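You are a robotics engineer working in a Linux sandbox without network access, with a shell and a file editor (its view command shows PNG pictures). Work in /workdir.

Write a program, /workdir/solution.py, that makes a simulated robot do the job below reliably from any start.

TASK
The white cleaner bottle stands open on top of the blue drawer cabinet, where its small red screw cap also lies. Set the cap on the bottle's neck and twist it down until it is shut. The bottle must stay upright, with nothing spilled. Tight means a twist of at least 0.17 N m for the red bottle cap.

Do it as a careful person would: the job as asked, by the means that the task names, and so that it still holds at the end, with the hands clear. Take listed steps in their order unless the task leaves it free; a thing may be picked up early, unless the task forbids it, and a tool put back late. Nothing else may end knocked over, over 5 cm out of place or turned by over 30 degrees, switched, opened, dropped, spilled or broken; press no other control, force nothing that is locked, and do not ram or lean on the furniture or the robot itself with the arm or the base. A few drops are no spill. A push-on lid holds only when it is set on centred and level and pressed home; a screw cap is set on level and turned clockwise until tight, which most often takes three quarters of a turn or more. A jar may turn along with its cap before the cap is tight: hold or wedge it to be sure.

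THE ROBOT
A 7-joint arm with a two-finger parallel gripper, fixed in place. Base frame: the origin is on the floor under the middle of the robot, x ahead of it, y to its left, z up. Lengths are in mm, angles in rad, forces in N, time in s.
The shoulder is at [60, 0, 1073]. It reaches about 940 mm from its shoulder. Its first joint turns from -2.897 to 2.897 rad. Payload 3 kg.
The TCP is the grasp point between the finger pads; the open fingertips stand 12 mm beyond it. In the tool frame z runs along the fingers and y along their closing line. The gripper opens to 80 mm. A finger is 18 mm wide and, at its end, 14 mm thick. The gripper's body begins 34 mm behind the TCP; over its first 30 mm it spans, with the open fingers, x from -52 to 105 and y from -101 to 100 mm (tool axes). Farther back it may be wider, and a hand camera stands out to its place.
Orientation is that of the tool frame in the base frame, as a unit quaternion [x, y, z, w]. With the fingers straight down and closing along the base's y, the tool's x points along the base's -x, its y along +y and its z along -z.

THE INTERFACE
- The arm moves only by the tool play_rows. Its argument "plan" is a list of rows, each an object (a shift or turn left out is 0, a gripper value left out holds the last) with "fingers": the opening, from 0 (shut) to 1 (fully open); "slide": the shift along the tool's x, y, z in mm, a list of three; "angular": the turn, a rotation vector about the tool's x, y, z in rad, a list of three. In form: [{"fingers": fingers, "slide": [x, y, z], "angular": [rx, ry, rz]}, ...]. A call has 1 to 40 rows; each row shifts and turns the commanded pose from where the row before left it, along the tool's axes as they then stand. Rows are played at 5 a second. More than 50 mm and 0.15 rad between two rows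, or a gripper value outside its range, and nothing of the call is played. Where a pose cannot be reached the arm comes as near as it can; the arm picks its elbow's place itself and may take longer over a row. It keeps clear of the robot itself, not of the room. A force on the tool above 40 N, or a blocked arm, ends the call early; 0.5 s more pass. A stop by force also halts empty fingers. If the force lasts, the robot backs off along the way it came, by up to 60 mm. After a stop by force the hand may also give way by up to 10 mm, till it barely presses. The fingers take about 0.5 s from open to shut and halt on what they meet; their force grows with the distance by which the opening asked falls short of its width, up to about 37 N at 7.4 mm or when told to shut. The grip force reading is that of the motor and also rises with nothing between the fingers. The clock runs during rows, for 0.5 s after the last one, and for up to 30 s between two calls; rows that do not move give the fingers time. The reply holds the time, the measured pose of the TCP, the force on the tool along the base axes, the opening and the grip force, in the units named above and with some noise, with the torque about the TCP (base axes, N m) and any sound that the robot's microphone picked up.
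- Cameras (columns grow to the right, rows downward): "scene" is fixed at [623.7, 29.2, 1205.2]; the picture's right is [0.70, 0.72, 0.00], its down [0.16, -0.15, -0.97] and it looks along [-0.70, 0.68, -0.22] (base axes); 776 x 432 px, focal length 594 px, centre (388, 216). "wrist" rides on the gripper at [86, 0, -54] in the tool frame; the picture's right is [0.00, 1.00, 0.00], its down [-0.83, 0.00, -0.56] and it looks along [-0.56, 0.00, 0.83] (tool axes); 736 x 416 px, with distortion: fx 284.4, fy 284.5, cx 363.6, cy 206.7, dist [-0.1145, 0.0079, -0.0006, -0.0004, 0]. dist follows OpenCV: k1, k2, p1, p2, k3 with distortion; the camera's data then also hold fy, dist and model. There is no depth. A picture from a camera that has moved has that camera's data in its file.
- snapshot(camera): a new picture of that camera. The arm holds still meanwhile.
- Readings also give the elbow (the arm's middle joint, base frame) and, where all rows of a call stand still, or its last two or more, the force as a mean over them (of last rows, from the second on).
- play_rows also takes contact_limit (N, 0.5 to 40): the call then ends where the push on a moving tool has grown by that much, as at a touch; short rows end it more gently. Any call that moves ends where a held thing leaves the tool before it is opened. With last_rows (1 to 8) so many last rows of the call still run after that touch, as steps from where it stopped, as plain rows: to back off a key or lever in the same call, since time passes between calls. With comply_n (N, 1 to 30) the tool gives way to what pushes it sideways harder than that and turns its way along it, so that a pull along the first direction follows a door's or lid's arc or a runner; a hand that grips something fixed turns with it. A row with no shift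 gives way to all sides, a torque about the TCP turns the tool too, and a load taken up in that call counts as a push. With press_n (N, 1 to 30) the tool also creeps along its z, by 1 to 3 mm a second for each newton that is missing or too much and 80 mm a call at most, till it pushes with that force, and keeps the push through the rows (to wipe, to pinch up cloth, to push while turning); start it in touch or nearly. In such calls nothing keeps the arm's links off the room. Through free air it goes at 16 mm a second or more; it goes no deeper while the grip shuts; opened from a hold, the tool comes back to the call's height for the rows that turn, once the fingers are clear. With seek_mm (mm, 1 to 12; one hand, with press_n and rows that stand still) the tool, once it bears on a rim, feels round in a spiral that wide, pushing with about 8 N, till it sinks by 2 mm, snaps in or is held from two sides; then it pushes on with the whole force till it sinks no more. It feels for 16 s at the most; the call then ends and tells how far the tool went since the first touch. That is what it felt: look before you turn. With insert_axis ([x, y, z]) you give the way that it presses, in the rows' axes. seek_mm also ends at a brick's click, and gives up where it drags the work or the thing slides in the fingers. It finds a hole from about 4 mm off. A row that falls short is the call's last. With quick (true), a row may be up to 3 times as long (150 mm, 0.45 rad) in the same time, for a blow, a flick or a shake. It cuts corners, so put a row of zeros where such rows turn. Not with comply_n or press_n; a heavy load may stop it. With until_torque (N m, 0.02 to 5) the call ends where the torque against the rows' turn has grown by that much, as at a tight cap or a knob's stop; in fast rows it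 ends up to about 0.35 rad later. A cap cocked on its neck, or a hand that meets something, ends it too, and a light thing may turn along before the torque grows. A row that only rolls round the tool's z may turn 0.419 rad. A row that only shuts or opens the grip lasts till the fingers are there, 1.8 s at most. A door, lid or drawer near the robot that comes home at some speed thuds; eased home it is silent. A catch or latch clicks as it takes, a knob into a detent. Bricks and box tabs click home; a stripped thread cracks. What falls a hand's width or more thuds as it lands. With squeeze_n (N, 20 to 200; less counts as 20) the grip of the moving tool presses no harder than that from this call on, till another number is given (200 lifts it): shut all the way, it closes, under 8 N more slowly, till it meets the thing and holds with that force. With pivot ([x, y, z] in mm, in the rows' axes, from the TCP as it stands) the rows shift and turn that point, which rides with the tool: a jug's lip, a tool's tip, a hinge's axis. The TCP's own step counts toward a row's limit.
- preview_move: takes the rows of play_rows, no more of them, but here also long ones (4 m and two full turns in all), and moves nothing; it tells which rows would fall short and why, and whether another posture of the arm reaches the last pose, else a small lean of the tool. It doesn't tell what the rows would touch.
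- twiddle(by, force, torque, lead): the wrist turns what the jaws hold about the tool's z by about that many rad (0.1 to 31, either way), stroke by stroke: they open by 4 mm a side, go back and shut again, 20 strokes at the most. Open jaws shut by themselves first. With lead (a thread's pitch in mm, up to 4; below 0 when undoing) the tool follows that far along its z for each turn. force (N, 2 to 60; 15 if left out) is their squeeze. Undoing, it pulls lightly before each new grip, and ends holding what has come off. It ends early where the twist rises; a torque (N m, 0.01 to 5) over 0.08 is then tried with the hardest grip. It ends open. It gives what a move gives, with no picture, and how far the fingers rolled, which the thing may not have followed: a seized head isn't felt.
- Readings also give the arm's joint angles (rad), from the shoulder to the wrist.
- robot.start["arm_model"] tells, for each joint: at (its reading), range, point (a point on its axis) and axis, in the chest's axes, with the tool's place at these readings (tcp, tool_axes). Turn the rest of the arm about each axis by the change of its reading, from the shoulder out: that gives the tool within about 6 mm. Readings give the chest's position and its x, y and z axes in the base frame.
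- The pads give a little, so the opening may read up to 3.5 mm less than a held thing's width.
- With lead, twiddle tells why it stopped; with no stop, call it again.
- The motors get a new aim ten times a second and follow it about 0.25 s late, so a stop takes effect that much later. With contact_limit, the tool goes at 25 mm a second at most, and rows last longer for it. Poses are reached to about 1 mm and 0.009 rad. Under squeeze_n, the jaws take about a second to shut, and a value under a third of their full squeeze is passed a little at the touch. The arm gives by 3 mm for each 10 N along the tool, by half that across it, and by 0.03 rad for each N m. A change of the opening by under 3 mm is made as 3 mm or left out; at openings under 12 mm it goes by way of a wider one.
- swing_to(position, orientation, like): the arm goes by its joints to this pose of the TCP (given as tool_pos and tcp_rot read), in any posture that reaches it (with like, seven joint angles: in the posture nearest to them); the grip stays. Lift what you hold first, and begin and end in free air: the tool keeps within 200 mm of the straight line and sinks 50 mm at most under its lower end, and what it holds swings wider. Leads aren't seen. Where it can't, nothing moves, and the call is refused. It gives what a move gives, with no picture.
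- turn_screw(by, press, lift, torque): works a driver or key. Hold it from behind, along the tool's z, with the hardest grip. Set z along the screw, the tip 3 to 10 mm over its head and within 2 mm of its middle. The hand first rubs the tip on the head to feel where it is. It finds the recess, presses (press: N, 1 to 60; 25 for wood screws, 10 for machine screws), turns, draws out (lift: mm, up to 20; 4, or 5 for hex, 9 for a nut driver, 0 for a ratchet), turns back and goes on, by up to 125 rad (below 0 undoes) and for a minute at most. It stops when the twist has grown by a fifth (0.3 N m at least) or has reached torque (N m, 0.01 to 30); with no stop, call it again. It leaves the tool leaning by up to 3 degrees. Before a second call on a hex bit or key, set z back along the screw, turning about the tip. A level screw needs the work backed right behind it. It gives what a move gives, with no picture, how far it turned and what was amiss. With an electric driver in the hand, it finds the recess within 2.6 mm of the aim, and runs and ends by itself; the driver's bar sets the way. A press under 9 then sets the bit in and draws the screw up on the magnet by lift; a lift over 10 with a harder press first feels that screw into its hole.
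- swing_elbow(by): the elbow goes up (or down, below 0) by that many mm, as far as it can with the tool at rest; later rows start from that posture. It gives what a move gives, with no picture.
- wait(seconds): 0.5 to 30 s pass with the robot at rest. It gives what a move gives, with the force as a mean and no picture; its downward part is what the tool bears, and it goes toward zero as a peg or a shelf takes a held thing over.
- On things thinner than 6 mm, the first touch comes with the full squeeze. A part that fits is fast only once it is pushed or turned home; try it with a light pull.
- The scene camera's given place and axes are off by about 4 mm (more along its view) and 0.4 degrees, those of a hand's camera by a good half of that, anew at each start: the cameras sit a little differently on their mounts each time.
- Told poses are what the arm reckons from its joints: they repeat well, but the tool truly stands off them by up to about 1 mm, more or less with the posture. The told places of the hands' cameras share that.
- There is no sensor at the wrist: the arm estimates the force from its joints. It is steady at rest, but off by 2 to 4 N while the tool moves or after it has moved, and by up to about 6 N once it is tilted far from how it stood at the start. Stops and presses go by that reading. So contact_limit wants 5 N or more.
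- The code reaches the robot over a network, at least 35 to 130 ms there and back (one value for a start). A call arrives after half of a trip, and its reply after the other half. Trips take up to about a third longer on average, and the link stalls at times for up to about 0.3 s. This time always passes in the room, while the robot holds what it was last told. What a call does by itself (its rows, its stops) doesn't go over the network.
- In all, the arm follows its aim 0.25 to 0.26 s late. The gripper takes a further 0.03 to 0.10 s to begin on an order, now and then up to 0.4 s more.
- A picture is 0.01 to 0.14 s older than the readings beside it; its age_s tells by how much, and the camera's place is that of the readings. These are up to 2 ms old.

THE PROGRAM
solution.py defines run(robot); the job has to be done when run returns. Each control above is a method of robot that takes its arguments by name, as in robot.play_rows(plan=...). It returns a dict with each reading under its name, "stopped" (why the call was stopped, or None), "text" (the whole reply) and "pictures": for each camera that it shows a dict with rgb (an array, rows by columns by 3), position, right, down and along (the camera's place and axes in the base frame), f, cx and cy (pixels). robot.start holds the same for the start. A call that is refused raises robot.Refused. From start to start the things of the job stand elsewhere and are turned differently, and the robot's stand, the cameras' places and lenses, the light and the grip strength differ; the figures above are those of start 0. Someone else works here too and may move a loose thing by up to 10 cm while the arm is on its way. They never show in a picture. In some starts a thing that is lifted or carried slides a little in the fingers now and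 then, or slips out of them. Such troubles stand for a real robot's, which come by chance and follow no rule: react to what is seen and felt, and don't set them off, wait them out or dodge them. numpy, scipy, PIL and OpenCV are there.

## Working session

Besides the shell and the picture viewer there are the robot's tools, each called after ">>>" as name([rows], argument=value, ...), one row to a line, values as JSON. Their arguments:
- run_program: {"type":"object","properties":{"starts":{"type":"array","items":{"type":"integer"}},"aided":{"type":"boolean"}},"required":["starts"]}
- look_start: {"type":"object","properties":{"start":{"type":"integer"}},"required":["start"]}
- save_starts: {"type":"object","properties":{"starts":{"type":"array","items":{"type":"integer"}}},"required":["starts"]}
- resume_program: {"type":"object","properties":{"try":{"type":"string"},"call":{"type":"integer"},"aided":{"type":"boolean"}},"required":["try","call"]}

Start 0 reads:
t: 0.0
tool_pos: [-41.1, 525.3, 1161.2]
tcp_rot: [0.0, 1.0, 0.0, 0.0]
wrist_force: [0.0, 0.0, 0.0]
wrist_torque: [0.0, 0.0, 0.0]
finger_gap: 79.9
finger_force: 0.2
joint angles: [0.518, -0.229, 1.145, 1.93, 0.215, 1.312, 1.599]
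elbow: [-9.9, 45.9, 1389.2]
chest position: [-0.1, 0.2, 1073.1]
chest axes: [[1.0, 0.0, 0.0], [0.0, 1.0, 0.0], [0.0, 0.0, 1.0]]
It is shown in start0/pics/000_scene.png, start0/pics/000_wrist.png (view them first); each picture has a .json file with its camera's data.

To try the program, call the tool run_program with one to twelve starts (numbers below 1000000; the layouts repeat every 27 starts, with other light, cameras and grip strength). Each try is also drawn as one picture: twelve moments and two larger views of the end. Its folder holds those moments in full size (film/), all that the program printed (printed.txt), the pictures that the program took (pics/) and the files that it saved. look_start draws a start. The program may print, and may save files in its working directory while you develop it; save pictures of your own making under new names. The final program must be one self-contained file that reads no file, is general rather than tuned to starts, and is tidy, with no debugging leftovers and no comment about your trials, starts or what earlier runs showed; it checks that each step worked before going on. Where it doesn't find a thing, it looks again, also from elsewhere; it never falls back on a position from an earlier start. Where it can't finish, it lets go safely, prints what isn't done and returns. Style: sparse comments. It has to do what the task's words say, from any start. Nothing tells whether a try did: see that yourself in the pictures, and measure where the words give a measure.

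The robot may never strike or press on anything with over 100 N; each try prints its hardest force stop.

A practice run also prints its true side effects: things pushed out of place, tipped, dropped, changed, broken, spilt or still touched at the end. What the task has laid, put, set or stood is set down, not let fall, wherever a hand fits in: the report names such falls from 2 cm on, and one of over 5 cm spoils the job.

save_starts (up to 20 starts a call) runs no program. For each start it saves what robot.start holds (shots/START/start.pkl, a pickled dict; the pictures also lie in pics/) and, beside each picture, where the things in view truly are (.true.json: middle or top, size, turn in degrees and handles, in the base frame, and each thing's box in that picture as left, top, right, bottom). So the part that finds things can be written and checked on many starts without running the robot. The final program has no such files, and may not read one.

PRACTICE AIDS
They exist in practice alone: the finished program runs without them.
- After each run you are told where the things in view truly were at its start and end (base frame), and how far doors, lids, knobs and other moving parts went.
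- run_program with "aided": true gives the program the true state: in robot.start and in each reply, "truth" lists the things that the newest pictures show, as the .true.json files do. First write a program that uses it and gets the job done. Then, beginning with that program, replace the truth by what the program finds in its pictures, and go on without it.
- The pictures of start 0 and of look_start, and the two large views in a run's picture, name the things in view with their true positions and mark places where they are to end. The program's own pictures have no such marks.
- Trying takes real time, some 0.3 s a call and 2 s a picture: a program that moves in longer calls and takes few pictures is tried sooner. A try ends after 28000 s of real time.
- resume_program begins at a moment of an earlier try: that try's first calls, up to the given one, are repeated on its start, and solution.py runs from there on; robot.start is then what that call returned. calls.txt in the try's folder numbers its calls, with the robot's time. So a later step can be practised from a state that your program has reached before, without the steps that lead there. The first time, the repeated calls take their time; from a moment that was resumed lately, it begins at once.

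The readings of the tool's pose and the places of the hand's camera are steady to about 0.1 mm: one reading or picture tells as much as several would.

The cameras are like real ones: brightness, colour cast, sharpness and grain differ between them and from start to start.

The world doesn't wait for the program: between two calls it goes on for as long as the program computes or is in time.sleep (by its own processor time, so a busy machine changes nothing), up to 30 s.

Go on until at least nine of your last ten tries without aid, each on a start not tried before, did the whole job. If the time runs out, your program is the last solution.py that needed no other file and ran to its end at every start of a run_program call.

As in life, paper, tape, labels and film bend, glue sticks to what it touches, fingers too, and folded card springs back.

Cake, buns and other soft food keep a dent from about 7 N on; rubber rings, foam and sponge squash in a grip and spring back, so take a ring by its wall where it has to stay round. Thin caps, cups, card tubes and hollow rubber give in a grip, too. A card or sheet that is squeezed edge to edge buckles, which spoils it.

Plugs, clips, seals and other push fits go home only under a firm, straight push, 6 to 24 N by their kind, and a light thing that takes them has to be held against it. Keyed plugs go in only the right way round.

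```bash
cd /workdir; ls -laR . | head -50; cat start0/pics/*.json; nproc; python3 -c "import cv2, scipy, numpy; print(cv2.__version__, scipy.__version__, numpy.__version__)"
```

```text
.:
total 16
drwxr-xr-x  4 agent agent 4096 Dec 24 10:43 .
drwxr-xr-x 22 root  root  4096 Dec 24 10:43 ..
drwxr-xr-x  2 agent agent 4096 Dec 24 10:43 pics
drwxr-xr-x  3 agent agent 4096 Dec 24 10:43 start0

./pics:
total 8
drwxr-xr-x 2 agent agent 4096 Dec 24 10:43 .
drwxr-xr-x 4 agent agent 4096 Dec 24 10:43 ..

./start0:
total 12
drwxr-xr-x 3 agent agent 4096 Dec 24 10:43 .
drwxr-xr-x 4 agent agent 4096 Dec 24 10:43 ..
drwxr-xr-x 2 agent agent 4096 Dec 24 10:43 pics

./start0/pics:
total 832
drwxr-xr-x 2 agent agent   4096 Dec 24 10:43 .
drwxr-xr-x 3 agent agent   4096 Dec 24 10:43 ..
-rw-r--r-- 1 agent agent    193 Jan  1  1970 000_scene.json
-rw-r--r-- 1 agent agent 443686 Jan  1  1970 000_scene.png
-rw-r--r-- 1 agent agent    275 Jan  1  1970 000_wrist.json
-rw-r--r-- 1 agent agent 388274 Jan  1  1970 000_wrist.png
{"position": [623.7, 29.2, 1205.2], "right": [0.6969, 0.7171, 0.0], "down": [0.1594, -0.1549, -0.975], "along": [-0.6992, 0.6795, -0.2223], "f": 593.5, "cx": 388.0, "cy": 216.0, "age_s": 0.074}{"position": [-127.1, 526.5, 1214.8], "right": [-0.0012, 1.0, -0.001], "down": [0.8265, 0.0016, 0.5628], "along": [0.5628, -0.0001, -0.8265], "f": 284.4, "cx": 363.6, "cy": 206.7, "fy": 284.5, "dist": [-0.1145, 0.0079, -0.0006, -0.0004, 0], "model": "radial", "age_s": 0.023}2
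4.12.0 1.16.1 2.3.5
```

View /workdir/start0/pics/000_scene.png

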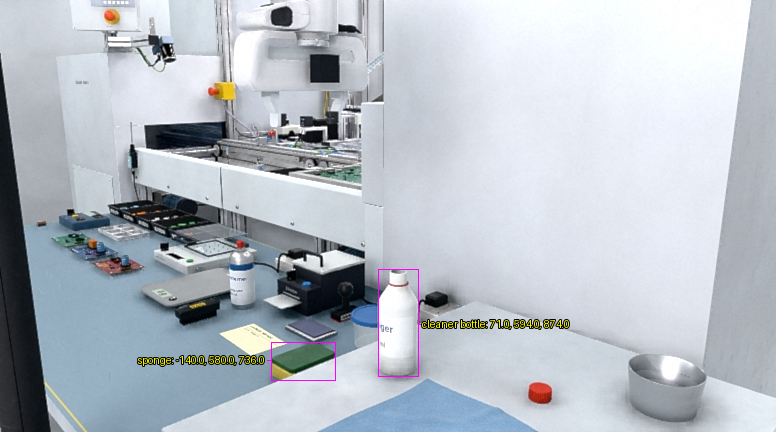

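View /workdir/start0/pics/000_wrist.png

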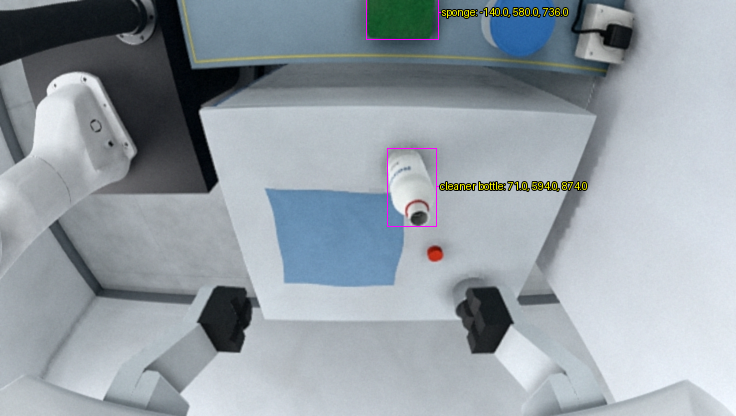

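>>> save_starts(starts=[0,1,2,3,4,5,6,7,8,9,10,11,12,13,14,15,16,17,18,19])

```text
shots/0: start.pkl, pics/000_scene.true.json, pics/000_wrist.true.json
shots/1: start.pkl, pics/000_scene.true.json, pics/000_wrist.true.json
shots/2: start.pkl, pics/000_scene.true.json, pics/000_wrist.true.json
shots/3: start.pkl, pics/000_scene.true.json, pics/000_wrist.true.json
shots/4: start.pkl, pics/000_scene.true.json, pics/000_wrist.true.json
shots/5: start.pkl, pics/000_scene.true.json, pics/000_wrist.true.json
shots/6: start.pkl, pics/000_scene.true.json, pics/000_wrist.true.json
shots/7: start.pkl, pics/000_scene.true.json, pics/000_wrist.true.json
shots/8: start.pkl, pics/000_scene.true.json, pics/000_wrist.true.json
shots/9: start.pkl, pics/000_scene.true.json, pics/000_wrist.true.json
shots/10: start.pkl, pics/000_scene.true.json, pics/000_wrist.true.json
shots/11: start.pkl, pics/000_scene.true.json, pics/000_wrist.true.json
shots/12: start.pkl, pics/000_scene.true.json, pics/000_wrist.true.json
shots/13: start.pkl, pics/000_scene.true.json, pics/000_wrist.true.json
shots/14: start.pkl, pics/000_scene.true.json, pics/000_wrist.true.json
shots/15: start.pkl, pics/000_scene.true.json, pics/000_wrist.true.json
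shots/16: start.pkl, pics/000_scene.true.json, pics/000_wrist.true.json
shots/17: start.pkl, pics/000_scene.true.json, pics/000_wrist.true.json
shots/18: start.pkl, pics/000_scene.true.json, pics/000_wrist.true.json
shots/19: start.pkl, pics/000_scene.true.json, pics/000_wrist.true.json
```

```bash
cd /workdir; ls shots/0 shots/0/pics; cat shots/0/pics/*.true.json; python3 - <<'E'
import pickle, numpy as np
d=pickle.load(open('shots/0/start.pkl','rb'))
for k,v in d.items():
    if k=='pictures':
        for c,p in v.items():
            print(c,{a:(b if a!='rgb' else b.shape) for a,b in p.items()})
    else: print(k,v)
import json
for s in range(20):
    d=pickle.load(open(f'shots/{s}/start.pkl','rb'))
    print(s,d['tool_pos'],d['tcp_rot'],d['pictures']['scene']['position'],d['pictures']['scene']['along'])
    for c in ('scene','wrist'):
        print('   ',c,open(f'shots/{s}/pics/000_{c}.true.json').read().replace('\n',' ')[:600])
E
```

```text
shots/0:
pics
start.pkl

shots/0/pics:
000_scene.json
000_scene.png
000_scene.true.json
000_wrist.json
000_wrist.png
000_wrist.true.json
{"time_s": 0.0, "things": [{"name": "cleaner bottle", "centre": [71.0, 594.0, 874.0], "size": [56.0, 56.0, 148.0], "yaw": -27.0, "tilt": 0, "foot_top_z": [800.0, 948.0], "box": [378, 269, 418, 376]}, {"name": "sponge", "centre": [-140.0, 580.0, 736.0], "corners": [[-110.0, 625.0, 749.0], [-170.0, 625.0, 723.0], [-170.0, 535.0, 723.0], [-110.0, 535.0, 723.0]], "top_z": 752.0, "box": [271, 342, 335, 380]}]}{"time_s": 0.0, "things": [{"name": "cleaner bottle", "centre": [71.0, 594.0, 874.0], "size": [56.0, 56.0, 148.0], "yaw": -27.0, "tilt": 0, "foot_top_z": [800.0, 948.0], "box": [387, 148, 436, 226]}, {"name": "sponge", "centre": [-140.0, 580.0, 736.0], "corners": [[-110.0, 625.0, 749.0], [-170.0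, 625.0, 723.0], [-170.0, 535.0, 723.0], [-110.0, 535.0, 723.0]], "top_z": 752.0, "box": [366, -12, 438, 39]}]}stopped None
text t: 0.0
tool_pos: [-41.1, 525.3, 1161.2]
tcp_rot: [0.0, 1.0, 0.0, 0.0]
wrist_force: [0.0, 0.0, 0.0]
wrist_torque: [0.0, 0.0, 0.0]
finger_gap: 79.9
finger_force: 0.2
joint angles: [0.518, -0.229, 1.145, 1.93, 0.215, 1.312, 1.599]
elbow: [-9.9, 45.9, 1389.2]
chest position: [-0.1, 0.2, 1073.1]
chest axes: [[1.0, 0.0, 0.0], [0.0, 1.0, 0.0], [0.0, 0.0, 1.0]]
t 0.0
tool_pos [-41.1, 525.3, 1161.2]
tcp_rot [0.0, 1.0, 0.0, 0.0]
wrist_force [0.0, 0.0, 0.0]
wrist_torque [0.0, 0.0, 0.0]
finger_gap 79.9
finger_force 0.2
joint angles [0.518, -0.229, 1.145, 1.93, 0.215, 1.312, 1.599]
elbow [-9.9, 45.9, 1389.2]
chest position [-0.1, 0.2, 1073.1]
chest axes [[1.0, 0.0, 0.0], [0.0, 1.0, 0.0], [0.0, 0.0, 1.0]]
scene {'position': array([ 623.7,   29.2, 1205.2]), 'right': array([0.6969, 0.7171, 0.    ]), 'down': array([ 0.1594, -0.1549, -0.975 ]), 'along': array([-0.6992,  0.6795, -0.2223]), 'f': 593.5, 'cx': 388.0, 'cy': 216.0, 'age_s': 0.074, 'rgb': (432, 776, 3)}
wrist {'position': array([-127.1,  526.5, 1214.8]), 'right': array([-0.0012,  1.    , -0.001 ]), 'down': array([0.8265, 0.0016, 0.5628]), 'along': array([ 5.628e-01, -1.000e-04, -8.265e-01]), 'f': 284.4, 'cx': 363.6, 'cy': 206.7, 'fy': 284.5, 'dist': array([-0.1145,  0.0079, -0.0006, -0.0004,  0.    ]), 'model': 'radial', 'age_s': 0.023, 'rgb': (416, 736, 3)}
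arm_model {'at': [0.51871, -0.22811, 1.14511, 1.93121, 0.21415, 1.31196, 1.5982], 'range': [[-2.86234, 2.86234], [-1.72788, 1.72788], [-2.86234, 2.86234], [0.10472, 3.03687], [-2.86234, 2.86234], [-0.57596, 3.12414], [-3.64774, 2.07694]], 'point': [[60.0, 0.0, 0.0], [60.0, 0.0, 0.0], [-2.1, -35.4, 307.8], [-10.5, 46.3, 315.5], [-38.8, 437.5, 295.1], [-38.8, 437.5, 295.1], [-41.1, 525.4, 188.1]], 'axis': [[0.0, 0.0, 1.0], [-0.4958, 0.8684, 0.0], [-0.1964, -0.1121, 0.9741], [-0.9752, -0.0812, -0.206], [-0.0264, 0.9663, -0.2561], [-0.9996, -0.0274, -0.0005], [0.0005, -0.0002, -1.0]], 'slides': [False, False, False, False, False, False, False], 'tcp': [-41.1, 525.4, 88.1], 'tool_axes': [[-1.0, 0.0, -0.0005], [0.0, 1.0, -0.0002], [0.0005, -0.0002, -1.0]]}
0 [-41.1, 525.3, 1161.2] [0.0, 1.0, 0.0, 0.0] [ 623.7   29.2 1205.2] [-0.6992  0.6795 -0.2223]
    scene {"time_s": 0.0, "things": [{"name": "cleaner bottle", "centre": [71.0, 594.0, 874.0], "size": [56.0, 56.0, 148.0], "yaw": -27.0, "tilt": 0, "foot_top_z": [800.0, 948.0], "box": [378, 269, 418, 376]}, {"name": "sponge", "centre": [-140.0, 580.0, 736.0], "corners": [[-110.0, 625.0, 749.0], [-170.0, 625.0, 723.0], [-170.0, 535.0, 723.0], [-110.0, 535.0, 723.0]], "top_z": 752.0, "box": [271, 342, 335, 380]}]}
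    wrist {"time_s": 0.0, "things": [{"name": "cleaner bottle", "centre": [71.0, 594.0, 874.0], "size": [56.0, 56.0, 148.0], "yaw": -27.0, "tilt": 0, "foot_top_z": [800.0, 948.0], "box": [387, 148, 436, 226]}, {"name": "sponge", "centre": [-140.0, 580.0, 736.0], "corners": [[-110.0, 625.0, 749.0], [-170.0, 625.0, 723.0], [-170.0, 535.0, 723.0], [-110.0, 535.0, 723.0]], "top_z": 752.0, "box": [366, -12, 438, 39]}]}
1 [384.4, 341.4, 1151.6] [0.001, 1.0, 0.0, 0.0] [-531.6  365.4 1167.3] [ 0.9422  0.2771 -0.1883]
    scene {"time_s": 0.0, "things": [{"name": "cleaner bottle", "centre": [45.0, 755.0, 874.0], "size": [56.0, 56.0, 148.0], "yaw": -135.0, "tilt": 0, "foot_top_z": [800.0, 948.0], "box": [181, 291, 235, 422]}, {"name": "blue wiping cloth", "centre": [242.0, 482.0, 801.0], "corners": [[362.0, 597.0, 801.0], [123.0, 601.0, 801.0], [116.0, 360.0, 801.0], [355.0, 355.0, 802.0]], "top_z": 803.0, "own_corners": [[116.0, 360.0, 801.0], [355.0, 355.0, 802.0], [362.0, 597.0, 801.0], [123.0, 601.0, 801.0]], "lies_open": 1.0, "box": [354, 329, 560, 430]}]}
    wrist {"time_s": 0.0, "things": [{"name": "cleaner bottle", "centre": [45.0, 755.0, 874.0], "size": [56.0, 56.0, 148.0], "yaw": -135.0, "tilt": 0, "foot_top_z": [800.0, 948.0]}, {"name": "blue wiping cloth", "centre": [242.0, 482.0, 801.0], "corners": [[362.0, 597.0, 801.0], [123.0, 601.0, 801.0], [116.0, 360.0, 801.0], [355.0, 355.0, 802.0]], "top_z": 803.0, "own_corners": [[116.0, 360.0, 801.0], [355.0, 355.0, 802.0], [362.0, 597.0, 801.0], [123.0, 601.0, 801.0]], "lies_open": 1.0, "box": [370, -97, 608, 91]}]}
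2 [351.3, 329.0, 1078.9] [-0.001, 1.0, -0.001, 0.0] [-680.     1.4 1319.6] [ 0.788   0.5614 -0.2528]
    scene {"time_s": 0.0, "things": [{"name": "cleaner bottle", "centre": [203.0, 692.0, 874.0], "size": [56.0, 56.0, 148.0], "yaw": -136.0, "tilt": 0, "foot_top_z": [800.0, 948.0], "box": [349, 252, 378, 327]}, {"name": "blue wiping cloth", "centre": [242.0, 482.0, 801.0], "corners": [[362.0, 597.0, 801.0], [123.0, 601.0, 801.0], [116.0, 360.0, 801.0], [355.0, 355.0, 802.0]], "top_z": 803.0, "own_corners": [[116.0, 360.0, 801.0], [355.0, 355.0, 802.0], [362.0, 597.0, 801.0], [123.0, 601.0, 801.0]], "lies_open": 1.0, "box": [376, 307, 527, 391]}, {"name": "top cabinet drawer", "centre": [240.0, 474.0, 6
    wrist {"time_s": 0.0, "things": [{"name": "cleaner bottle", "centre": [203.0, 692.0, 874.0], "size": [56.0, 56.0, 148.0], "yaw": -136.0, "tilt": 0, "foot_top_z": [800.0, 948.0], "box": [635, -47, 749, 60]}, {"name": "blue wiping cloth", "centre": [242.0, 482.0, 801.0], "corners": [[362.0, 597.0, 801.0], [123.0, 601.0, 801.0], [116.0, 360.0, 801.0], [355.0, 355.0, 802.0]], "top_z": 803.0, "own_corners": [[116.0, 360.0, 801.0], [355.0, 355.0, 802.0], [362.0, 597.0, 801.0], [123.0, 601.0, 801.0]], "lies_open": 1.0, "box": [382, -97, 661, 131]}, {"name": "top cabinet drawer", "centre": [240.0, 474.0, 67
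3 [389.2, 289.3, 1112.1] [0.0, 1.0, 0.0, -0.001] [1272.3  625.2 1398.5] [-0.9471 -0.1045 -0.3036]
    scene {"time_s": 0.0, "things": [{"name": "cleaner bottle", "centre": [135.0, 754.0, 874.0], "size": [56.0, 56.0, 148.0], "yaw": -147.0, "tilt": 0, "foot_top_z": [800.0, 948.0], "box": [492, 260, 522, 330]}, {"name": "blue wiping cloth", "centre": [292.0, 482.0, 801.0], "corners": [[412.0, 597.0, 801.0], [173.0, 601.0, 801.0], [166.0, 360.0, 801.0], [405.0, 355.0, 802.0]], "top_z": 803.0, "own_corners": [[166.0, 360.0, 801.0], [405.0, 355.0, 802.0], [412.0, 597.0, 801.0], [173.0, 601.0, 801.0]], "lies_open": 1.0, "box": [286, 324, 433, 401]}]}
    wrist {"time_s": 0.0, "things": [{"name": "cleaner bottle", "centre": [135.0, 754.0, 874.0], "size": [56.0, 56.0, 148.0], "yaw": -147.0, "tilt": 0, "foot_top_z": [800.0, 948.0]}, {"name": "blue wiping cloth", "centre": [292.0, 482.0, 801.0], "corners": [[412.0, 597.0, 801.0], [173.0, 601.0, 801.0], [166.0, 360.0, 801.0], [405.0, 355.0, 802.0]], "top_z": 803.0, "own_corners": [[166.0, 360.0, 801.0], [405.0, 355.0, 802.0], [412.0, 597.0, 801.0], [173.0, 601.0, 801.0]], "lies_open": 1.0, "box": [406, -96, 669, 134]}]}
4 [-17.1, 500.5, 1113.3] [0.0, 1.0, 0.0, 0.0] [ 466.4  -99.1 1183.6] [-0.3184  0.9272 -0.1974]
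    scene {"time_s": 0.0, "things": [{"name": "cleaner bottle", "centre": [461.0, 665.0, 874.0], "size": [56.0, 56.0, 148.0], "yaw": 94.0, "tilt": 0, "foot_top_z": [800.0, 948.0], "box": [545, 283, 594, 402]}, {"name": "sponge", "centre": [-90.0, 630.0, 736.0], "corners": [[-60.0, 675.0, 749.0], [-120.0, 675.0, 723.0], [-120.0, 585.0, 723.0], [-60.0, 585.0, 723.0]], "top_z": 752.0, "box": [166, 363, 235, 412]}, {"name": "blue wiping cloth", "centre": [292.0, 532.0, 801.0], "corners": [[412.0, 647.0, 801.0], [173.0, 651.0, 801.0], [166.0, 410.0, 801.0], [405.0, 405.0, 802.0]], "top_z": 803.0, "own_corner
    wrist {"time_s": 0.0, "things": [{"name": "cleaner bottle", "centre": [461.0, 665.0, 874.0], "size": [56.0, 56.0, 148.0], "yaw": 94.0, "tilt": 0, "foot_top_z": [800.0, 948.0], "box": [421, 315, 462, 393]}, {"name": "sponge", "centre": [-90.0, 630.0, 736.0], "corners": [[-60.0, 675.0, 749.0], [-120.0, 675.0, 723.0], [-120.0, 585.0, 723.0], [-60.0, 585.0, 723.0]], "top_z": 752.0, "box": [418, 5, 503, 63]}, {"name": "blue wiping cloth", "centre": [292.0, 532.0, 801.0], "corners": [[412.0, 647.0, 801.0], [173.0, 651.0, 801.0], [166.0, 410.0, 801.0], [405.0, 405.0, 802.0]], "top_z": 803.0, "own_corners":
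5 [259.9, 283.0, 1141.0] [-0.001, 1.0, 0.0, -0.002] [-517.2  630.9 1191.5] [ 0.9658 -0.1362 -0.2206]
    scene {"time_s": 0.0, "things": [{"name": "cleaner bottle", "centre": [233.0, 717.0, 874.0], "size": [56.0, 56.0, 148.0], "yaw": 64.0, "tilt": 0, "foot_top_z": [800.0, 948.0], "box": [220, 268, 267, 383]}, {"name": "blue wiping cloth", "centre": [342.0, 532.0, 801.0], "corners": [[462.0, 647.0, 801.0], [223.0, 651.0, 801.0], [216.0, 410.0, 801.0], [455.0, 405.0, 802.0]], "top_z": 803.0, "own_corners": [[216.0, 410.0, 801.0], [455.0, 405.0, 802.0], [462.0, 647.0, 801.0], [223.0, 651.0, 801.0]], "lies_open": 1.0, "box": [292, 302, 469, 374]}]}
    wrist {"time_s": 0.0, "things": [{"name": "cleaner bottle", "centre": [233.0, 717.0, 874.0], "size": [56.0, 56.0, 148.0], "yaw": 64.0, "tilt": 0, "foot_top_z": [800.0, 948.0], "box": [633, 68, 735, 142]}, {"name": "blue wiping cloth", "centre": [342.0, 532.0, 801.0], "corners": [[462.0, 647.0, 801.0], [223.0, 651.0, 801.0], [216.0, 410.0, 801.0], [455.0, 405.0, 802.0]], "top_z": 803.0, "own_corners": [[216.0, 410.0, 801.0], [455.0, 405.0, 802.0], [462.0, 647.0, 801.0], [223.0, 651.0, 801.0]], "lies_open": 1.0, "box": [433, 56, 627, 216]}]}
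6 [-159.5, 354.4, 1124.2] [0.0, 1.0, -0.001, 0.0] [ 478.    92.4 1221.3] [-0.7241  0.6502 -0.2301]
    scene {"time_s": 0.0, "things": [{"name": "cleaner bottle", "centre": [18.0, 820.0, 874.0], "size": [56.0, 56.0, 148.0], "yaw": 132.0, "tilt": 0, "foot_top_z": [800.0, 948.0], "box": [522, 267, 565, 370]}]}
    wrist {"time_s": 0.0, "things": [{"name": "cleaner bottle", "centre": [18.0, 820.0, 874.0], "size": [56.0, 56.0, 148.0], "yaw": 132.0, "tilt": 0, "foot_top_z": [800.0, 948.0], "box": [604, 199, 685, 280]}]}
7 [-210.7, 352.0, 1169.2] [0.0, 1.0, -0.001, 0.0] [ 517.4  -58.5 1178.1] [-0.627   0.7557 -0.1891]
    scene {"time_s": 0.0, "things": [{"name": "cleaner bottle", "centre": [26.0, 685.0, 874.0], "size": [56.0, 56.0, 148.0], "yaw": 126.0, "tilt": 0, "foot_top_z": [800.0, 948.0], "box": [431, 255, 468, 353]}]}
    wrist {"time_s": 0.0, "things": [{"name": "cleaner bottle", "centre": [26.0, 685.0, 874.0], "size": [56.0, 56.0, 148.0], "yaw": 126.0, "tilt": 0, "foot_top_z": [800.0, 948.0], "box": [518, 210, 583, 284]}]}
8 [-60.5, 410.5, 1143.0] [-0.001, 1.0, 0.0, 0.0] [ 783.8 -204.1 1348.4] [-0.6241  0.7246 -0.2924]
    scene {"time_s": 0.0, "things": [{"name": "cleaner bottle", "centre": [239.0, 758.0, 874.0], "size": [56.0, 56.0, 148.0], "yaw": -155.0, "tilt": 0, "foot_top_z": [800.0, 948.0], "box": [479, 247, 510, 323]}, {"name": "sponge", "centre": [-90.0, 580.0, 736.0], "corners": [[-60.0, 625.0, 749.0], [-120.0, 625.0, 723.0], [-120.0, 535.0, 723.0], [-60.0, 535.0, 723.0]], "top_z": 752.0, "box": [292, 311, 342, 344]}]}
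    wrist {"time_s": 0.0, "things": [{"name": "cleaner bottle", "centre": [239.0, 758.0, 874.0], "size": [56.0, 56.0, 148.0], "yaw": -155.0, "tilt": 0, "foot_top_z": [800.0, 948.0], "box": [521, 241, 588, 321]}, {"name": "sponge", "centre": [-90.0, 580.0, 736.0], "corners": [[-60.0, 625.0, 749.0], [-120.0, 625.0, 723.0], [-120.0, 535.0, 723.0], [-60.0, 535.0, 723.0]], "top_z": 752.0, "box": [441, 42, 515, 92]}]}
9 [-195.3, 361.4, 1081.3] [0.0, 1.0, 0.001, 0.0] [ 593.9   -1.8 1188.8] [-0.6621  0.7235 -0.1952]
    scene {"time_s": 0.0, "things": [{"name": "cleaner bottle", "centre": [287.0, 745.0, 874.0], "size": [56.0, 56.0, 148.0], "yaw": -122.0, "tilt": 0, "foot_top_z": [800.0, 948.0], "box": [571, 283, 619, 397]}, {"name": "sponge", "centre": [-140.0, 580.0, 736.0], "corners": [[-110.0, 625.0, 749.0], [-170.0, 625.0, 723.0], [-170.0, 535.0, 723.0], [-110.0, 535.0, 723.0]], "top_z": 752.0, "box": [270, 353, 335, 394]}, {"name": "job card", "centre": [-320.0, 590.0, 720.0], "size": [127.0, 76.0, 0.0], "yaw": -3.0, "tilt": 0, "foot_top_z": [720.0, 720.0], "box": [212, 337, 282, 369]}]}
    wrist {"time_s": 0.0, "things": [{"name": "cleaner bottle", "centre": [287.0, 745.0, 874.0], "size": [56.0, 56.0, 148.0], "yaw": -122.0, "tilt": 0, "foot_top_z": [800.0, 948.0]}, {"name": "sponge", "centre": [-140.0, 580.0, 736.0], "corners": [[-110.0, 625.0, 749.0], [-170.0, 625.0, 723.0], [-170.0, 535.0, 723.0], [-110.0, 535.0, 723.0]], "top_z": 752.0, "box": [475, 108, 553, 159]}, {"name": "job card", "centre": [-320.0, 590.0, 720.0], "size": [127.0, 76.0, 0.0], "yaw": -3.0, "tilt": 0, "foot_top_z": [720.0, 720.0], "box": [492, -67, 601, 59]}]}
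10 [82.9, 372.1, 1127.0] [0.0, 1.0, 0.0, 0.0] [-447.   358.8 1184.5] [ 0.9406  0.2701 -0.2058]
    scene {"time_s": 0.0, "things": [{"name": "cleaner bottle", "centre": [174.0, 719.0, 874.0], "size": [56.0, 56.0, 148.0], "yaw": 135.0, "tilt": 0, "foot_top_z": [800.0, 948.0], "box": [223, 287, 273, 411]}, {"name": "blue wiping cloth", "centre": [292.0, 482.0, 801.0], "corners": [[412.0, 597.0, 801.0], [173.0, 601.0, 801.0], [166.0, 360.0, 801.0], [405.0, 355.0, 802.0]], "top_z": 803.0, "own_corners": [[166.0, 360.0, 801.0], [405.0, 355.0, 802.0], [412.0, 597.0, 801.0], [173.0, 601.0, 801.0]], "lies_open": 1.0, "box": [337, 338, 550, 432]}]}
    wrist {"time_s": 0.0, "things": [{"name": "cleaner bottle", "centre": [174.0, 719.0, 874.0], "size": [56.0, 56.0, 148.0], "yaw": 135.0, "tilt": 0, "foot_top_z": [800.0, 948.0], "box": [566, 147, 659, 229]}, {"name": "blue wiping cloth", "centre": [292.0, 482.0, 801.0], "corners": [[412.0, 597.0, 801.0], [173.0, 601.0, 801.0], [166.0, 360.0, 801.0], [405.0, 355.0, 802.0]], "top_z": 803.0, "own_corners": [[166.0, 360.0, 801.0], [405.0, 355.0, 802.0], [412.0, 597.0, 801.0], [173.0, 601.0, 801.0]], "lies_open": 1.0, "box": [355, 156, 514, 275]}]}
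11 [382.8, 346.8, 1116.5] [0.001, 1.0, 0.001, 0.0] [ 733.3  118.5 1305.2] [-0.7088  0.6403 -0.2962]
    scene {"time_s": 0.0, "things": [{"name": "cleaner bottle", "centre": [107.0, 738.0, 874.0], "size": [56.0, 56.0, 148.0], "yaw": 1.0, "tilt": 0, "foot_top_z": [800.0, 948.0], "box": [394, 262, 430, 355]}, {"name": "blue wiping cloth", "centre": [342.0, 482.0, 801.0], "corners": [[462.0, 597.0, 801.0], [223.0, 601.0, 801.0], [216.0, 360.0, 801.0], [455.0, 355.0, 802.0]], "top_z": 803.0, "own_corners": [[216.0, 360.0, 801.0], [455.0, 355.0, 802.0], [462.0, 597.0, 801.0], [223.0, 601.0, 801.0]], "lies_open": 1.0, "box": [371, 413, 427, 432]}]}
    wrist {"time_s": 0.0, "things": [{"name": "cleaner bottle", "centre": [107.0, 738.0, 874.0], "size": [56.0, 56.0, 148.0], "yaw": 1.0, "tilt": 0, "foot_top_z": [800.0, 948.0]}, {"name": "blue wiping cloth", "centre": [342.0, 482.0, 801.0], "corners": [[462.0, 597.0, 801.0], [223.0, 601.0, 801.0], [216.0, 360.0, 801.0], [455.0, 355.0, 802.0]], "top_z": 803.0, "own_corners": [[216.0, 360.0, 801.0], [455.0, 355.0, 802.0], [462.0, 597.0, 801.0], [223.0, 601.0, 801.0]], "lies_open": 1.0, "box": [368, -55, 608, 165]}]}
12 [413.5, 226.9, 1159.5] [-0.001, 1.0, 0.0, 0.0] [ 354.2 1149.9 1175.6] [-0.0236 -0.9649 -0.2615]
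    scene {"time_s": 0.0, "things": [{"name": "cleaner bottle", "centre": [425.0, 402.0, 874.0], "size": [56.0, 56.0, 148.0], "yaw": -147.0, "tilt": 0, "foot_top_z": [800.0, 948.0], "box": [306, 228, 347, 328]}, {"name": "steel dish", "centre": [396.0, 509.0, 825.0], "size": [92.0, 90.0, 50.0], "yaw": -135.0, "tilt": 0, "foot_top_z": [800.0, 850.0], "box": [306, 315, 381, 385]}]}
    wrist {"time_s": 0.0, "things": [{"name": "cleaner bottle", "centre": [425.0, 402.0, 874.0], "size": [56.0, 56.0, 148.0], "yaw": -147.0, "tilt": 0, "foot_top_z": [800.0, 948.0], "box": [468, 80, 550, 149]}, {"name": "steel dish", "centre": [396.0, 509.0, 825.0], "size": [92.0, 90.0, 50.0], "yaw": -135.0, "tilt": 0, "foot_top_z": [800.0, 850.0], "box": [530, 50, 615, 130]}]}
13 [119.1, 484.2, 1185.9] [0.0, 1.0, 0.001, 0.0] [1140.8 -327.7 1558.6] [-0.6681  0.651  -0.3604]
    scene {"time_s": 0.0, "things": [{"name": "cleaner bottle", "centre": [205.0, 734.0, 874.0], "size": [56.0, 56.0, 148.0], "yaw": 85.0, "tilt": 0, "foot_top_z": [800.0, 948.0], "box": [419, 238, 441, 295]}, {"name": "blue wiping cloth", "centre": [292.0, 482.0, 801.0], "corners": [[412.0, 597.0, 801.0], [173.0, 601.0, 801.0], [166.0, 360.0, 801.0], [405.0, 355.0, 802.0]], "top_z": 803.0, "own_corners": [[166.0, 360.0, 801.0], [405.0, 355.0, 802.0], [412.0, 597.0, 801.0], [173.0, 601.0, 801.0]], "lies_open": 1.0, "box": [309, 303, 456, 386]}]}
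    wrist {"time_s": 0.0, "things": [{"name": "cleaner bottle", "centre": [205.0, 734.0, 874.0], "size": [56.0, 56.0, 148.0], "yaw": 85.0, "tilt": 0, "foot_top_z": [800.0, 948.0], "box": [496, 130, 570, 199]}, {"name": "blue wiping cloth", "centre": [292.0, 482.0, 801.0], "corners": [[412.0, 597.0, 801.0], [173.0, 601.0, 801.0], [166.0, 360.0, 801.0], [405.0, 355.0, 802.0]], "top_z": 803.0, "own_corners": [[166.0, 360.0, 801.0], [405.0, 355.0, 802.0], [412.0, 597.0, 801.0], [173.0, 601.0, 801.0]], "lies_open": 1.0, "box": [283, 120, 438, 241]}]}
14 [380.8, 367.5, 1095.7] [0.0, 1.0, 0.0, 0.0] [ 805.8  203.5 1199.3] [-0.8522  0.477  -0.215 ]
    scene {"time_s": 0.0, "things": [{"name": "cleaner bottle", "centre": [241.0, 650.0, 874.0], "size": [56.0, 56.0, 148.0], "yaw": 179.0, "tilt": 0, "foot_top_z": [800.0, 948.0], "box": [457, 291, 503, 411]}, {"name": "blue wiping cloth", "centre": [242.0, 482.0, 801.0], "corners": [[362.0, 597.0, 801.0], [123.0, 601.0, 801.0], [116.0, 360.0, 801.0], [355.0, 355.0, 802.0]], "top_z": 803.0, "own_corners": [[116.0, 360.0, 801.0], [355.0, 355.0, 802.0], [362.0, 597.0, 801.0], [123.0, 601.0, 801.0]], "lies_open": 1.0, "box": [233, 372, 473, 432]}]}
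    wrist {"time_s": 0.0, "things": [{"name": "cleaner bottle", "centre": [241.0, 650.0, 874.0], "size": [56.0, 56.0, 148.0], "yaw": 179.0, "tilt": 0, "foot_top_z": [800.0, 948.0], "box": [575, -69, 747, 70]}, {"name": "blue wiping cloth", "centre": [242.0, 482.0, 801.0], "corners": [[362.0, 597.0, 801.0], [123.0, 601.0, 801.0], [116.0, 360.0, 801.0], [355.0, 355.0, 802.0]], "top_z": 803.0, "own_corners": [[116.0, 360.0, 801.0], [355.0, 355.0, 802.0], [362.0, 597.0, 801.0], [123.0, 601.0, 801.0]], "lies_open": 1.0, "box": [355, -98, 623, 106]}]}
15 [41.0, 421.5, 1157.8] [0.0, 1.0, 0.0, 0.0] [1007.4 1024.  1271. ] [-0.8479 -0.4667 -0.2515]
    scene {"time_s": 0.0, "things": [{"name": "cleaner bottle", "centre": [90.0, 643.0, 874.0], "size": [56.0, 56.0, 148.0], "yaw": -4.0, "tilt": 0, "foot_top_z": [800.0, 948.0], "box": [433, 249, 466, 334]}, {"name": "blue wiping cloth", "centre": [242.0, 482.0, 801.0], "corners": [[362.0, 597.0, 801.0], [123.0, 601.0, 801.0], [116.0, 360.0, 801.0], [355.0, 355.0, 802.0]], "top_z": 803.0, "own_corners": [[116.0, 360.0, 801.0], [355.0, 355.0, 802.0], [362.0, 597.0, 801.0], [123.0, 601.0, 801.0]], "lies_open": 1.0, "box": [225, 303, 419, 393]}]}
    wrist {"time_s": 0.0, "things": [{"name": "cleaner bottle", "centre": [90.0, 643.0, 874.0], "size": [56.0, 56.0, 148.0], "yaw": -4.0, "tilt": 0, "foot_top_z": [800.0, 948.0], "box": [491, 108, 575, 182]}, {"name": "blue wiping cloth", "centre": [242.0, 482.0, 801.0], "corners": [[362.0, 597.0, 801.0], [123.0, 601.0, 801.0], [116.0, 360.0, 801.0], [355.0, 355.0, 802.0]], "top_z": 803.0, "own_corners": [[116.0, 360.0, 801.0], [355.0, 355.0, 802.0], [362.0, 597.0, 801.0], [123.0, 601.0, 801.0]], "lies_open": 1.0, "box": [323, 141, 480, 261]}]}
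16 [-67.2, 425.1, 1085.0] [0.0, 1.0, 0.0, 0.0] [1128.7  517.5 1240.1] [-0.9744  0.0522 -0.2188]
    scene {"time_s": 0.0, "things": [{"name": "cleaner bottle", "centre": [147.0, 683.0, 874.0], "size": [56.0, 56.0, 148.0], "yaw": 103.0, "tilt": 0, "foot_top_z": [800.0, 948.0], "box": [440, 253, 473, 341]}, {"name": "sponge", "centre": [-90.0, 580.0, 736.0], "corners": [[-60.0, 625.0, 749.0], [-120.0, 625.0, 723.0], [-120.0, 535.0, 723.0], [-60.0, 535.0, 723.0]], "top_z": 752.0, "box": [368, 306, 412, 313]}, {"name": "tub lid", "centre": [-90.0, 750.0, 776.0], "size": [96.0, 96.0, 10.0], "yaw": 0.0, "tilt": 0, "foot_top_z": [771.0, 781.0], "box": [472, 291, 490, 309]}, {"name": "job card", "centre":
    wrist {"time_s": 0.0, "things": [{"name": "cleaner bottle", "centre": [147.0, 683.0, 874.0], "size": [56.0, 56.0, 148.0], "yaw": 103.0, "tilt": 0, "foot_top_z": [800.0, 948.0], "box": [503, 229, 581, 327]}, {"name": "sponge", "centre": [-90.0, 580.0, 736.0], "corners": [[-60.0, 625.0, 749.0], [-120.0, 625.0, 723.0], [-120.0, 535.0, 723.0], [-60.0, 535.0, 723.0]], "top_z": 752.0, "box": [438, 51, 522, 107]}, {"name": "tub lid", "centre": [-90.0, 750.0, 776.0], "size": [96.0, 96.0, 10.0], "yaw": 0.0, "tilt": 0, "foot_top_z": [771.0, 781.0], "box": [567, 52, 640, 132]}, {"name": "job card", "centre": [
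17 [-42.1, 378.2, 1095.4] [0.0, 1.0, -0.001, 0.0] [1101.4  582.3 1189.4] [-0.9864 -0.0097 -0.1642]
    scene {"time_s": 0.0, "things": [{"name": "cleaner bottle", "centre": [144.0, 703.0, 874.0], "size": [56.0, 56.0, 148.0], "yaw": 95.0, "tilt": 0, "foot_top_z": [800.0, 948.0], "box": [447, 263, 482, 356]}, {"name": "sponge", "centre": [-90.0, 580.0, 736.0], "corners": [[-60.0, 625.0, 749.0], [-120.0, 625.0, 723.0], [-120.0, 535.0, 723.0], [-60.0, 535.0, 723.0]], "top_z": 752.0, "box": [369, 323, 414, 327]}]}
    wrist {"time_s": 0.0, "things": [{"name": "cleaner bottle", "centre": [144.0, 703.0, 874.0], "size": [56.0, 56.0, 148.0], "yaw": 95.0, "tilt": 0, "foot_top_z": [800.0, 948.0], "box": [545, 210, 633, 306]}, {"name": "sponge", "centre": [-90.0, 580.0, 736.0], "corners": [[-60.0, 625.0, 749.0], [-120.0, 625.0, 723.0], [-120.0, 535.0, 723.0], [-60.0, 535.0, 723.0]], "top_z": 752.0, "box": [472, 28, 561, 86]}]}
18 [-67.4, 480.4, 1156.8] [-0.001, 1.0, 0.0, 0.0] [-558.   489.8 1205.3] [ 0.9707  0.1249 -0.2052]
    scene {"time_s": 0.0, "things": [{"name": "cleaner bottle", "centre": [209.0, 735.0, 874.0], "size": [56.0, 56.0, 148.0], "yaw": 12.0, "tilt": 0, "foot_top_z": [800.0, 948.0], "box": [266, 274, 308, 382]}, {"name": "sponge", "centre": [-40.0, 580.0, 736.0], "corners": [[-10.0, 625.0, 749.0], [-70.0, 625.0, 723.0], [-70.0, 535.0, 723.0], [-10.0, 535.0, 723.0]], "top_z": 752.0}]}
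    wrist {"time_s": 0.0, "things": [{"name": "cleaner bottle", "centre": [209.0, 735.0, 874.0], "size": [56.0, 56.0, 148.0], "yaw": 12.0, "tilt": 0, "foot_top_z": [800.0, 948.0], "box": [478, 229, 536, 305]}, {"name": "sponge", "centre": [-40.0, 580.0, 736.0], "corners": [[-10.0, 625.0, 749.0], [-70.0, 625.0, 723.0], [-70.0, 535.0, 723.0], [-10.0, 535.0, 723.0]], "top_z": 752.0, "box": [394, 77, 458, 122]}]}
19 [364.8, 319.7, 1088.0] [0.0, 1.0, 0.0, 0.0] [-1125.    223.7  1543.8] [ 0.9157  0.2151 -0.3393]
    scene {"time_s": 0.0, "things": [{"name": "cleaner bottle", "centre": [236.0, 736.0, 874.0], "size": [56.0, 56.0, 148.0], "yaw": 121.0, "tilt": 0, "foot_top_z": [800.0, 948.0], "box": [306, 240, 328, 296]}, {"name": "blue wiping cloth", "centre": [292.0, 532.0, 801.0], "corners": [[412.0, 647.0, 801.0], [173.0, 651.0, 801.0], [166.0, 410.0, 801.0], [405.0, 405.0, 802.0]], "top_z": 803.0, "own_corners": [[166.0, 410.0, 801.0], [405.0, 405.0, 802.0], [412.0, 647.0, 801.0], [173.0, 651.0, 801.0]], "lies_open": 1.0, "box": [341, 268, 448, 319]}]}
    wrist {"time_s": 0.0, "things": [{"name": "cleaner bottle", "centre": [236.0, 736.0, 874.0], "size": [56.0, 56.0, 148.0], "yaw": 121.0, "tilt": 0, "foot_top_z": [800.0, 948.0], "box": [657, -21, 752, 78]}, {"name": "blue wiping cloth", "centre": [292.0, 532.0, 801.0], "corners": [[412.0, 647.0, 801.0], [173.0, 651.0, 801.0], [166.0, 410.0, 801.0], [405.0, 405.0, 802.0]], "top_z": 803.0, "own_corners": [[166.0, 410.0, 801.0], [405.0, 405.0, 802.0], [412.0, 647.0, 801.0], [173.0, 651.0, 801.0]], "lies_open": 1.0, "box": [421, -96, 694, 158]}]}
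```

>>> save_starts(starts=[20,21,22,23,24,25,26,27,28,29,30,31,32,33,34,35,36,37,38,39])

```text
shots/20: start.pkl, pics/000_scene.true.json, pics/000_wrist.true.json
shots/21: start.pkl, pics/000_scene.true.json, pics/000_wrist.true.json
shots/22: start.pkl, pics/000_scene.true.json, pics/000_wrist.true.json
shots/23: start.pkl, pics/000_scene.true.json, pics/000_wrist.true.json
shots/24: start.pkl, pics/000_scene.true.json, pics/000_wrist.true.json
shots/25: start.pkl, pics/000_scene.true.json, pics/000_wrist.true.json
shots/26: start.pkl, pics/000_scene.true.json, pics/000_wrist.true.json
shots/27: start.pkl, pics/000_scene.true.json, pics/000_wrist.true.json
shots/28: start.pkl, pics/000_scene.true.json, pics/000_wrist.true.json
shots/29: start.pkl, pics/000_scene.true.json, pics/000_wrist.true.json
shots/30: start.pkl, pics/000_scene.true.json, pics/000_wrist.true.json
shots/31: start.pkl, pics/000_scene.true.json, pics/000_wrist.true.json
shots/32: start.pkl, pics/000_scene.true.json, pics/000_wrist.true.json
shots/33: start.pkl, pics/000_scene.true.json, pics/000_wrist.true.json
shots/34: start.pkl, pics/000_scene.true.json, pics/000_wrist.true.json
shots/35: start.pkl, pics/000_scene.true.json, pics/000_wrist.true.json
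shots/36: start.pkl, pics/000_scene.true.json, pics/000_wrist.true.json
shots/37: start.pkl, pics/000_scene.true.json, pics/000_wrist.true.json
shots/38: start.pkl, pics/000_scene.true.json, pics/000_wrist.true.json
shots/39: start.pkl, pics/000_scene.true.json, pics/000_wrist.true.json
```

```bash
cd /workdir; mkdir -p dev; cat > dev/sheet.py <<'E'
import pickle, sys, numpy as np, cv2
def sheet(starts, name, cams=('scene','wrist'), sc=0.62, cols=4):
    tiles=[]
    for s in starts:
        d=pickle.load(open(f'/workdir/shots/{s}/start.pkl','rb'))
        for c in cams:
            im=cv2.resize(d['pictures'][c]['rgb'][:,:,::-1],(int(776*sc),int(432*sc)),interpolation=cv2.INTER_AREA).copy()
            cv2.putText(im,str(s),(5,22),0,0.8,(255,0,255),2)
            tiles.append(im)
    while len(tiles)%cols: tiles.append(np.zeros_like(tiles[0]))
    cv2.imwrite(name,np.vstack([np.hstack(tiles[i:i+cols]) for i in range(0,len(tiles),cols)]))
if __name__=='__main__':
    sheet(range(1,11),'/workdir/dev/s1.png');sheet(range(11,19),'/workdir/dev/s2.png');sheet(range(19,29),'/workdir/dev/s3.png')
E
python3 dev/sheet.py
python3 - <<'E'
import json,pickle
for s in range(40):
    d=pickle.load(open(f'/workdir/shots/{s}/start.pkl','rb'))
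    T={}
    for c in ('scene','wrist'):
        for t in json.load(open(f'/workdir/shots/{s}/pics/000_{c}.true.json'))['things']: T[t['name']]=t
    print(s,d['tool_pos'],T['cleaner bottle']['centre'],T['cleaner bottle']['size'],[ (k,v.get('centre')) for k,v in T.items() if 'cap' in k or 'dish' in k or 'cloth' in k], d['chest position'])
E
```

```text
0 [-41.1, 525.3, 1161.2] [71.0, 594.0, 874.0] [56.0, 56.0, 148.0] [] [-0.1, 0.2, 1073.1]
1 [384.4, 341.4, 1151.6] [45.0, 755.0, 874.0] [56.0, 56.0, 148.0] [('blue wiping cloth', [242.0, 482.0, 801.0])] [0.1, -0.3, 1073.0]
2 [351.3, 329.0, 1078.9] [203.0, 692.0, 874.0] [56.0, 56.0, 148.0] [('blue wiping cloth', [242.0, 482.0, 801.0])] [0.0, 0.1, 1072.8]
3 [389.2, 289.3, 1112.1] [135.0, 754.0, 874.0] [56.0, 56.0, 148.0] [('blue wiping cloth', [292.0, 482.0, 801.0])] [0.2, 0.1, 1073.1]
4 [-17.1, 500.5, 1113.3] [461.0, 665.0, 874.0] [56.0, 56.0, 148.0] [('blue wiping cloth', [292.0, 532.0, 801.0])] [0.1, 0.2, 1073.1]
5 [259.9, 283.0, 1141.0] [233.0, 717.0, 874.0] [56.0, 56.0, 148.0] [('blue wiping cloth', [342.0, 532.0, 801.0])] [-0.1, 0.2, 1073.1]
6 [-159.5, 354.4, 1124.2] [18.0, 820.0, 874.0] [56.0, 56.0, 148.0] [] [-0.0, -0.1, 1073.1]
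7 [-210.7, 352.0, 1169.2] [26.0, 685.0, 874.0] [56.0, 56.0, 148.0] [] [-0.1, -0.0, 1073.1]
8 [-60.5, 410.5, 1143.0] [239.0, 758.0, 874.0] [56.0, 56.0, 148.0] [] [0.0, 0.1, 1073.1]
9 [-195.3, 361.4, 1081.3] [287.0, 745.0, 874.0] [56.0, 56.0, 148.0] [] [0.0, -0.0, 1073.2]
10 [82.9, 372.1, 1127.0] [174.0, 719.0, 874.0] [56.0, 56.0, 148.0] [('blue wiping cloth', [292.0, 482.0, 801.0])] [0.0, -0.1, 1072.9]
11 [382.8, 346.8, 1116.5] [107.0, 738.0, 874.0] [56.0, 56.0, 148.0] [('blue wiping cloth', [342.0, 482.0, 801.0])] [-0.0, -0.2, 1073.1]
12 [413.5, 226.9, 1159.5] [425.0, 402.0, 874.0] [56.0, 56.0, 148.0] [('steel dish', [396.0, 509.0, 825.0])] [-0.2, 0.2, 1073.1]
13 [119.1, 484.2, 1185.9] [205.0, 734.0, 874.0] [56.0, 56.0, 148.0] [('blue wiping cloth', [292.0, 482.0, 801.0])] [-0.1, 0.1, 1073.1]
14 [380.8, 367.5, 1095.7] [241.0, 650.0, 874.0] [56.0, 56.0, 148.0] [('blue wiping cloth', [242.0, 482.0, 801.0])] [-0.0, -0.0, 1073.0]
15 [41.0, 421.5, 1157.8] [90.0, 643.0, 874.0] [56.0, 56.0, 148.0] [('blue wiping cloth', [242.0, 482.0, 801.0])] [-0.1, 0.0, 1073.0]
16 [-67.2, 425.1, 1085.0] [147.0, 683.0, 874.0] [56.0, 56.0, 148.0] [] [-0.2, 0.0, 1073.0]
17 [-42.1, 378.2, 1095.4] [144.0, 703.0, 874.0] [56.0, 56.0, 148.0] [] [0.0, 0.0, 1073.0]
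18 [-67.4, 480.4, 1156.8] [209.0, 735.0, 874.0] [56.0, 56.0, 148.0] [] [-0.1, -0.1, 1073.1]
19 [364.8, 319.7, 1088.0] [236.0, 736.0, 874.0] [56.0, 56.0, 148.0] [('blue wiping cloth', [292.0, 532.0, 801.0])] [-0.2, -0.1, 1073.1]
20 [393.9, 274.9, 1141.6] [242.0, 693.0, 874.0] [56.0, 56.0, 148.0] [('blue wiping cloth', [242.0, 482.0, 801.0])] [-0.1, -0.1, 1073.2]
21 [23.7, 411.4, 1121.2] [74.0, 779.0, 874.0] [56.0, 56.0, 148.0] [('blue wiping cloth', [242.0, 482.0, 801.0]), ('red bottle cap', [68.0, 670.0, 808.0])] [0.0, -0.1, 1073.1]
22 [309.6, 448.9, 1118.3] [59.0, 769.0, 874.0] [56.0, 56.0, 148.0] [('blue wiping cloth', [292.0, 482.0, 801.0]), ('red bottle cap', [115.0, 670.0, 808.0]), ('steel dish', [235.0, 770.0, 825.0])] [0.1, -0.1, 1073.0]
23 [293.3, 470.8, 1080.0] [317.0, 702.0, 874.0] [56.0, 56.0, 148.0] [('blue wiping cloth', [342.0, 482.0, 801.0]), ('red bottle cap', [200.0, 756.0, 808.0])] [-0.1, -0.1, 1072.9]
24 [392.6, 120.4, 1101.8] [337.0, 383.0, 874.0] [56.0, 56.0, 148.0] [] [0.0, -0.1, 1073.0]
25 [231.6, 507.6, 1138.5] [120.0, 721.0, 874.0] [56.0, 56.0, 148.0] [('blue wiping cloth', [292.0, 482.0, 801.0]), ('red bottle cap', [228.0, 670.0, 808.0]), ('steel dish', [348.0, 770.0, 825.0])] [-0.0, -0.2, 1073.1]
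26 [-208.5, 353.9, 1114.6] [216.0, 797.0, 874.0] [56.0, 56.0, 148.0] [] [-0.1, 0.2, 1073.0]
27 [179.4, 425.4, 1163.8] [71.0, 594.0, 874.0] [56.0, 56.0, 148.0] [('blue wiping cloth', [242.0, 482.0, 801.0]), ('red bottle cap', [261.0, 670.0, 808.0])] [0.0, 0.0, 1073.1]
28 [-204.1, 376.1, 1173.6] [45.0, 755.0, 874.0] [56.0, 56.0, 148.0] [] [-0.3, -0.1, 1073.0]
29 [351.7, 250.9, 1110.0] [203.0, 692.0, 874.0] [56.0, 56.0, 148.0] [('blue wiping cloth', [242.0, 482.0, 801.0])] [-0.1, -0.0, 1073.0]
30 [248.3, 423.3, 1179.7] [135.0, 754.0, 874.0] [56.0, 56.0, 148.0] [('blue wiping cloth', [292.0, 482.0, 801.0])] [0.0, 0.0, 1072.9]
31 [-49.1, 482.3, 1176.1] [461.0, 665.0, 874.0] [56.0, 56.0, 148.0] [] [0.0, 0.2, 1073.1]
32 [377.9, 303.0, 1148.2] [233.0, 717.0, 874.0] [56.0, 56.0, 148.0] [('blue wiping cloth', [342.0, 532.0, 801.0])] [0.1, -0.1, 1073.1]
33 [70.5, 442.3, 1091.2] [18.0, 820.0, 874.0] [56.0, 56.0, 148.0] [('blue wiping cloth', [242.0, 532.0, 801.0]), ('red bottle cap', [100.0, 789.0, 808.0])] [0.0, -0.1, 1073.0]
34 [-125.3, 454.7, 1091.8] [26.0, 685.0, 874.0] [56.0, 56.0, 148.0] [] [-0.0, -0.0, 1072.9]
35 [412.6, 366.6, 1157.9] [239.0, 758.0, 874.0] [56.0, 56.0, 148.0] [('blue wiping cloth', [292.0, 482.0, 801.0])] [-0.1, -0.1, 1073.1]
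36 [-144.6, 463.3, 1096.1] [287.0, 745.0, 874.0] [56.0, 56.0, 148.0] [] [-0.1, -0.1, 1073.0]
37 [411.1, 270.5, 1097.4] [174.0, 719.0, 874.0] [56.0, 56.0, 148.0] [('blue wiping cloth', [292.0, 482.0, 801.0])] [-0.2, -0.0, 1073.0]
38 [-1.5, 446.3, 1111.6] [107.0, 738.0, 874.0] [56.0, 56.0, 148.0] [] [-0.1, -0.0, 1072.9]
39 [526.7, 44.8, 1183.4] [425.0, 402.0, 874.0] [56.0, 56.0, 148.0] [] [-0.0, -0.0, 1073.0]
```

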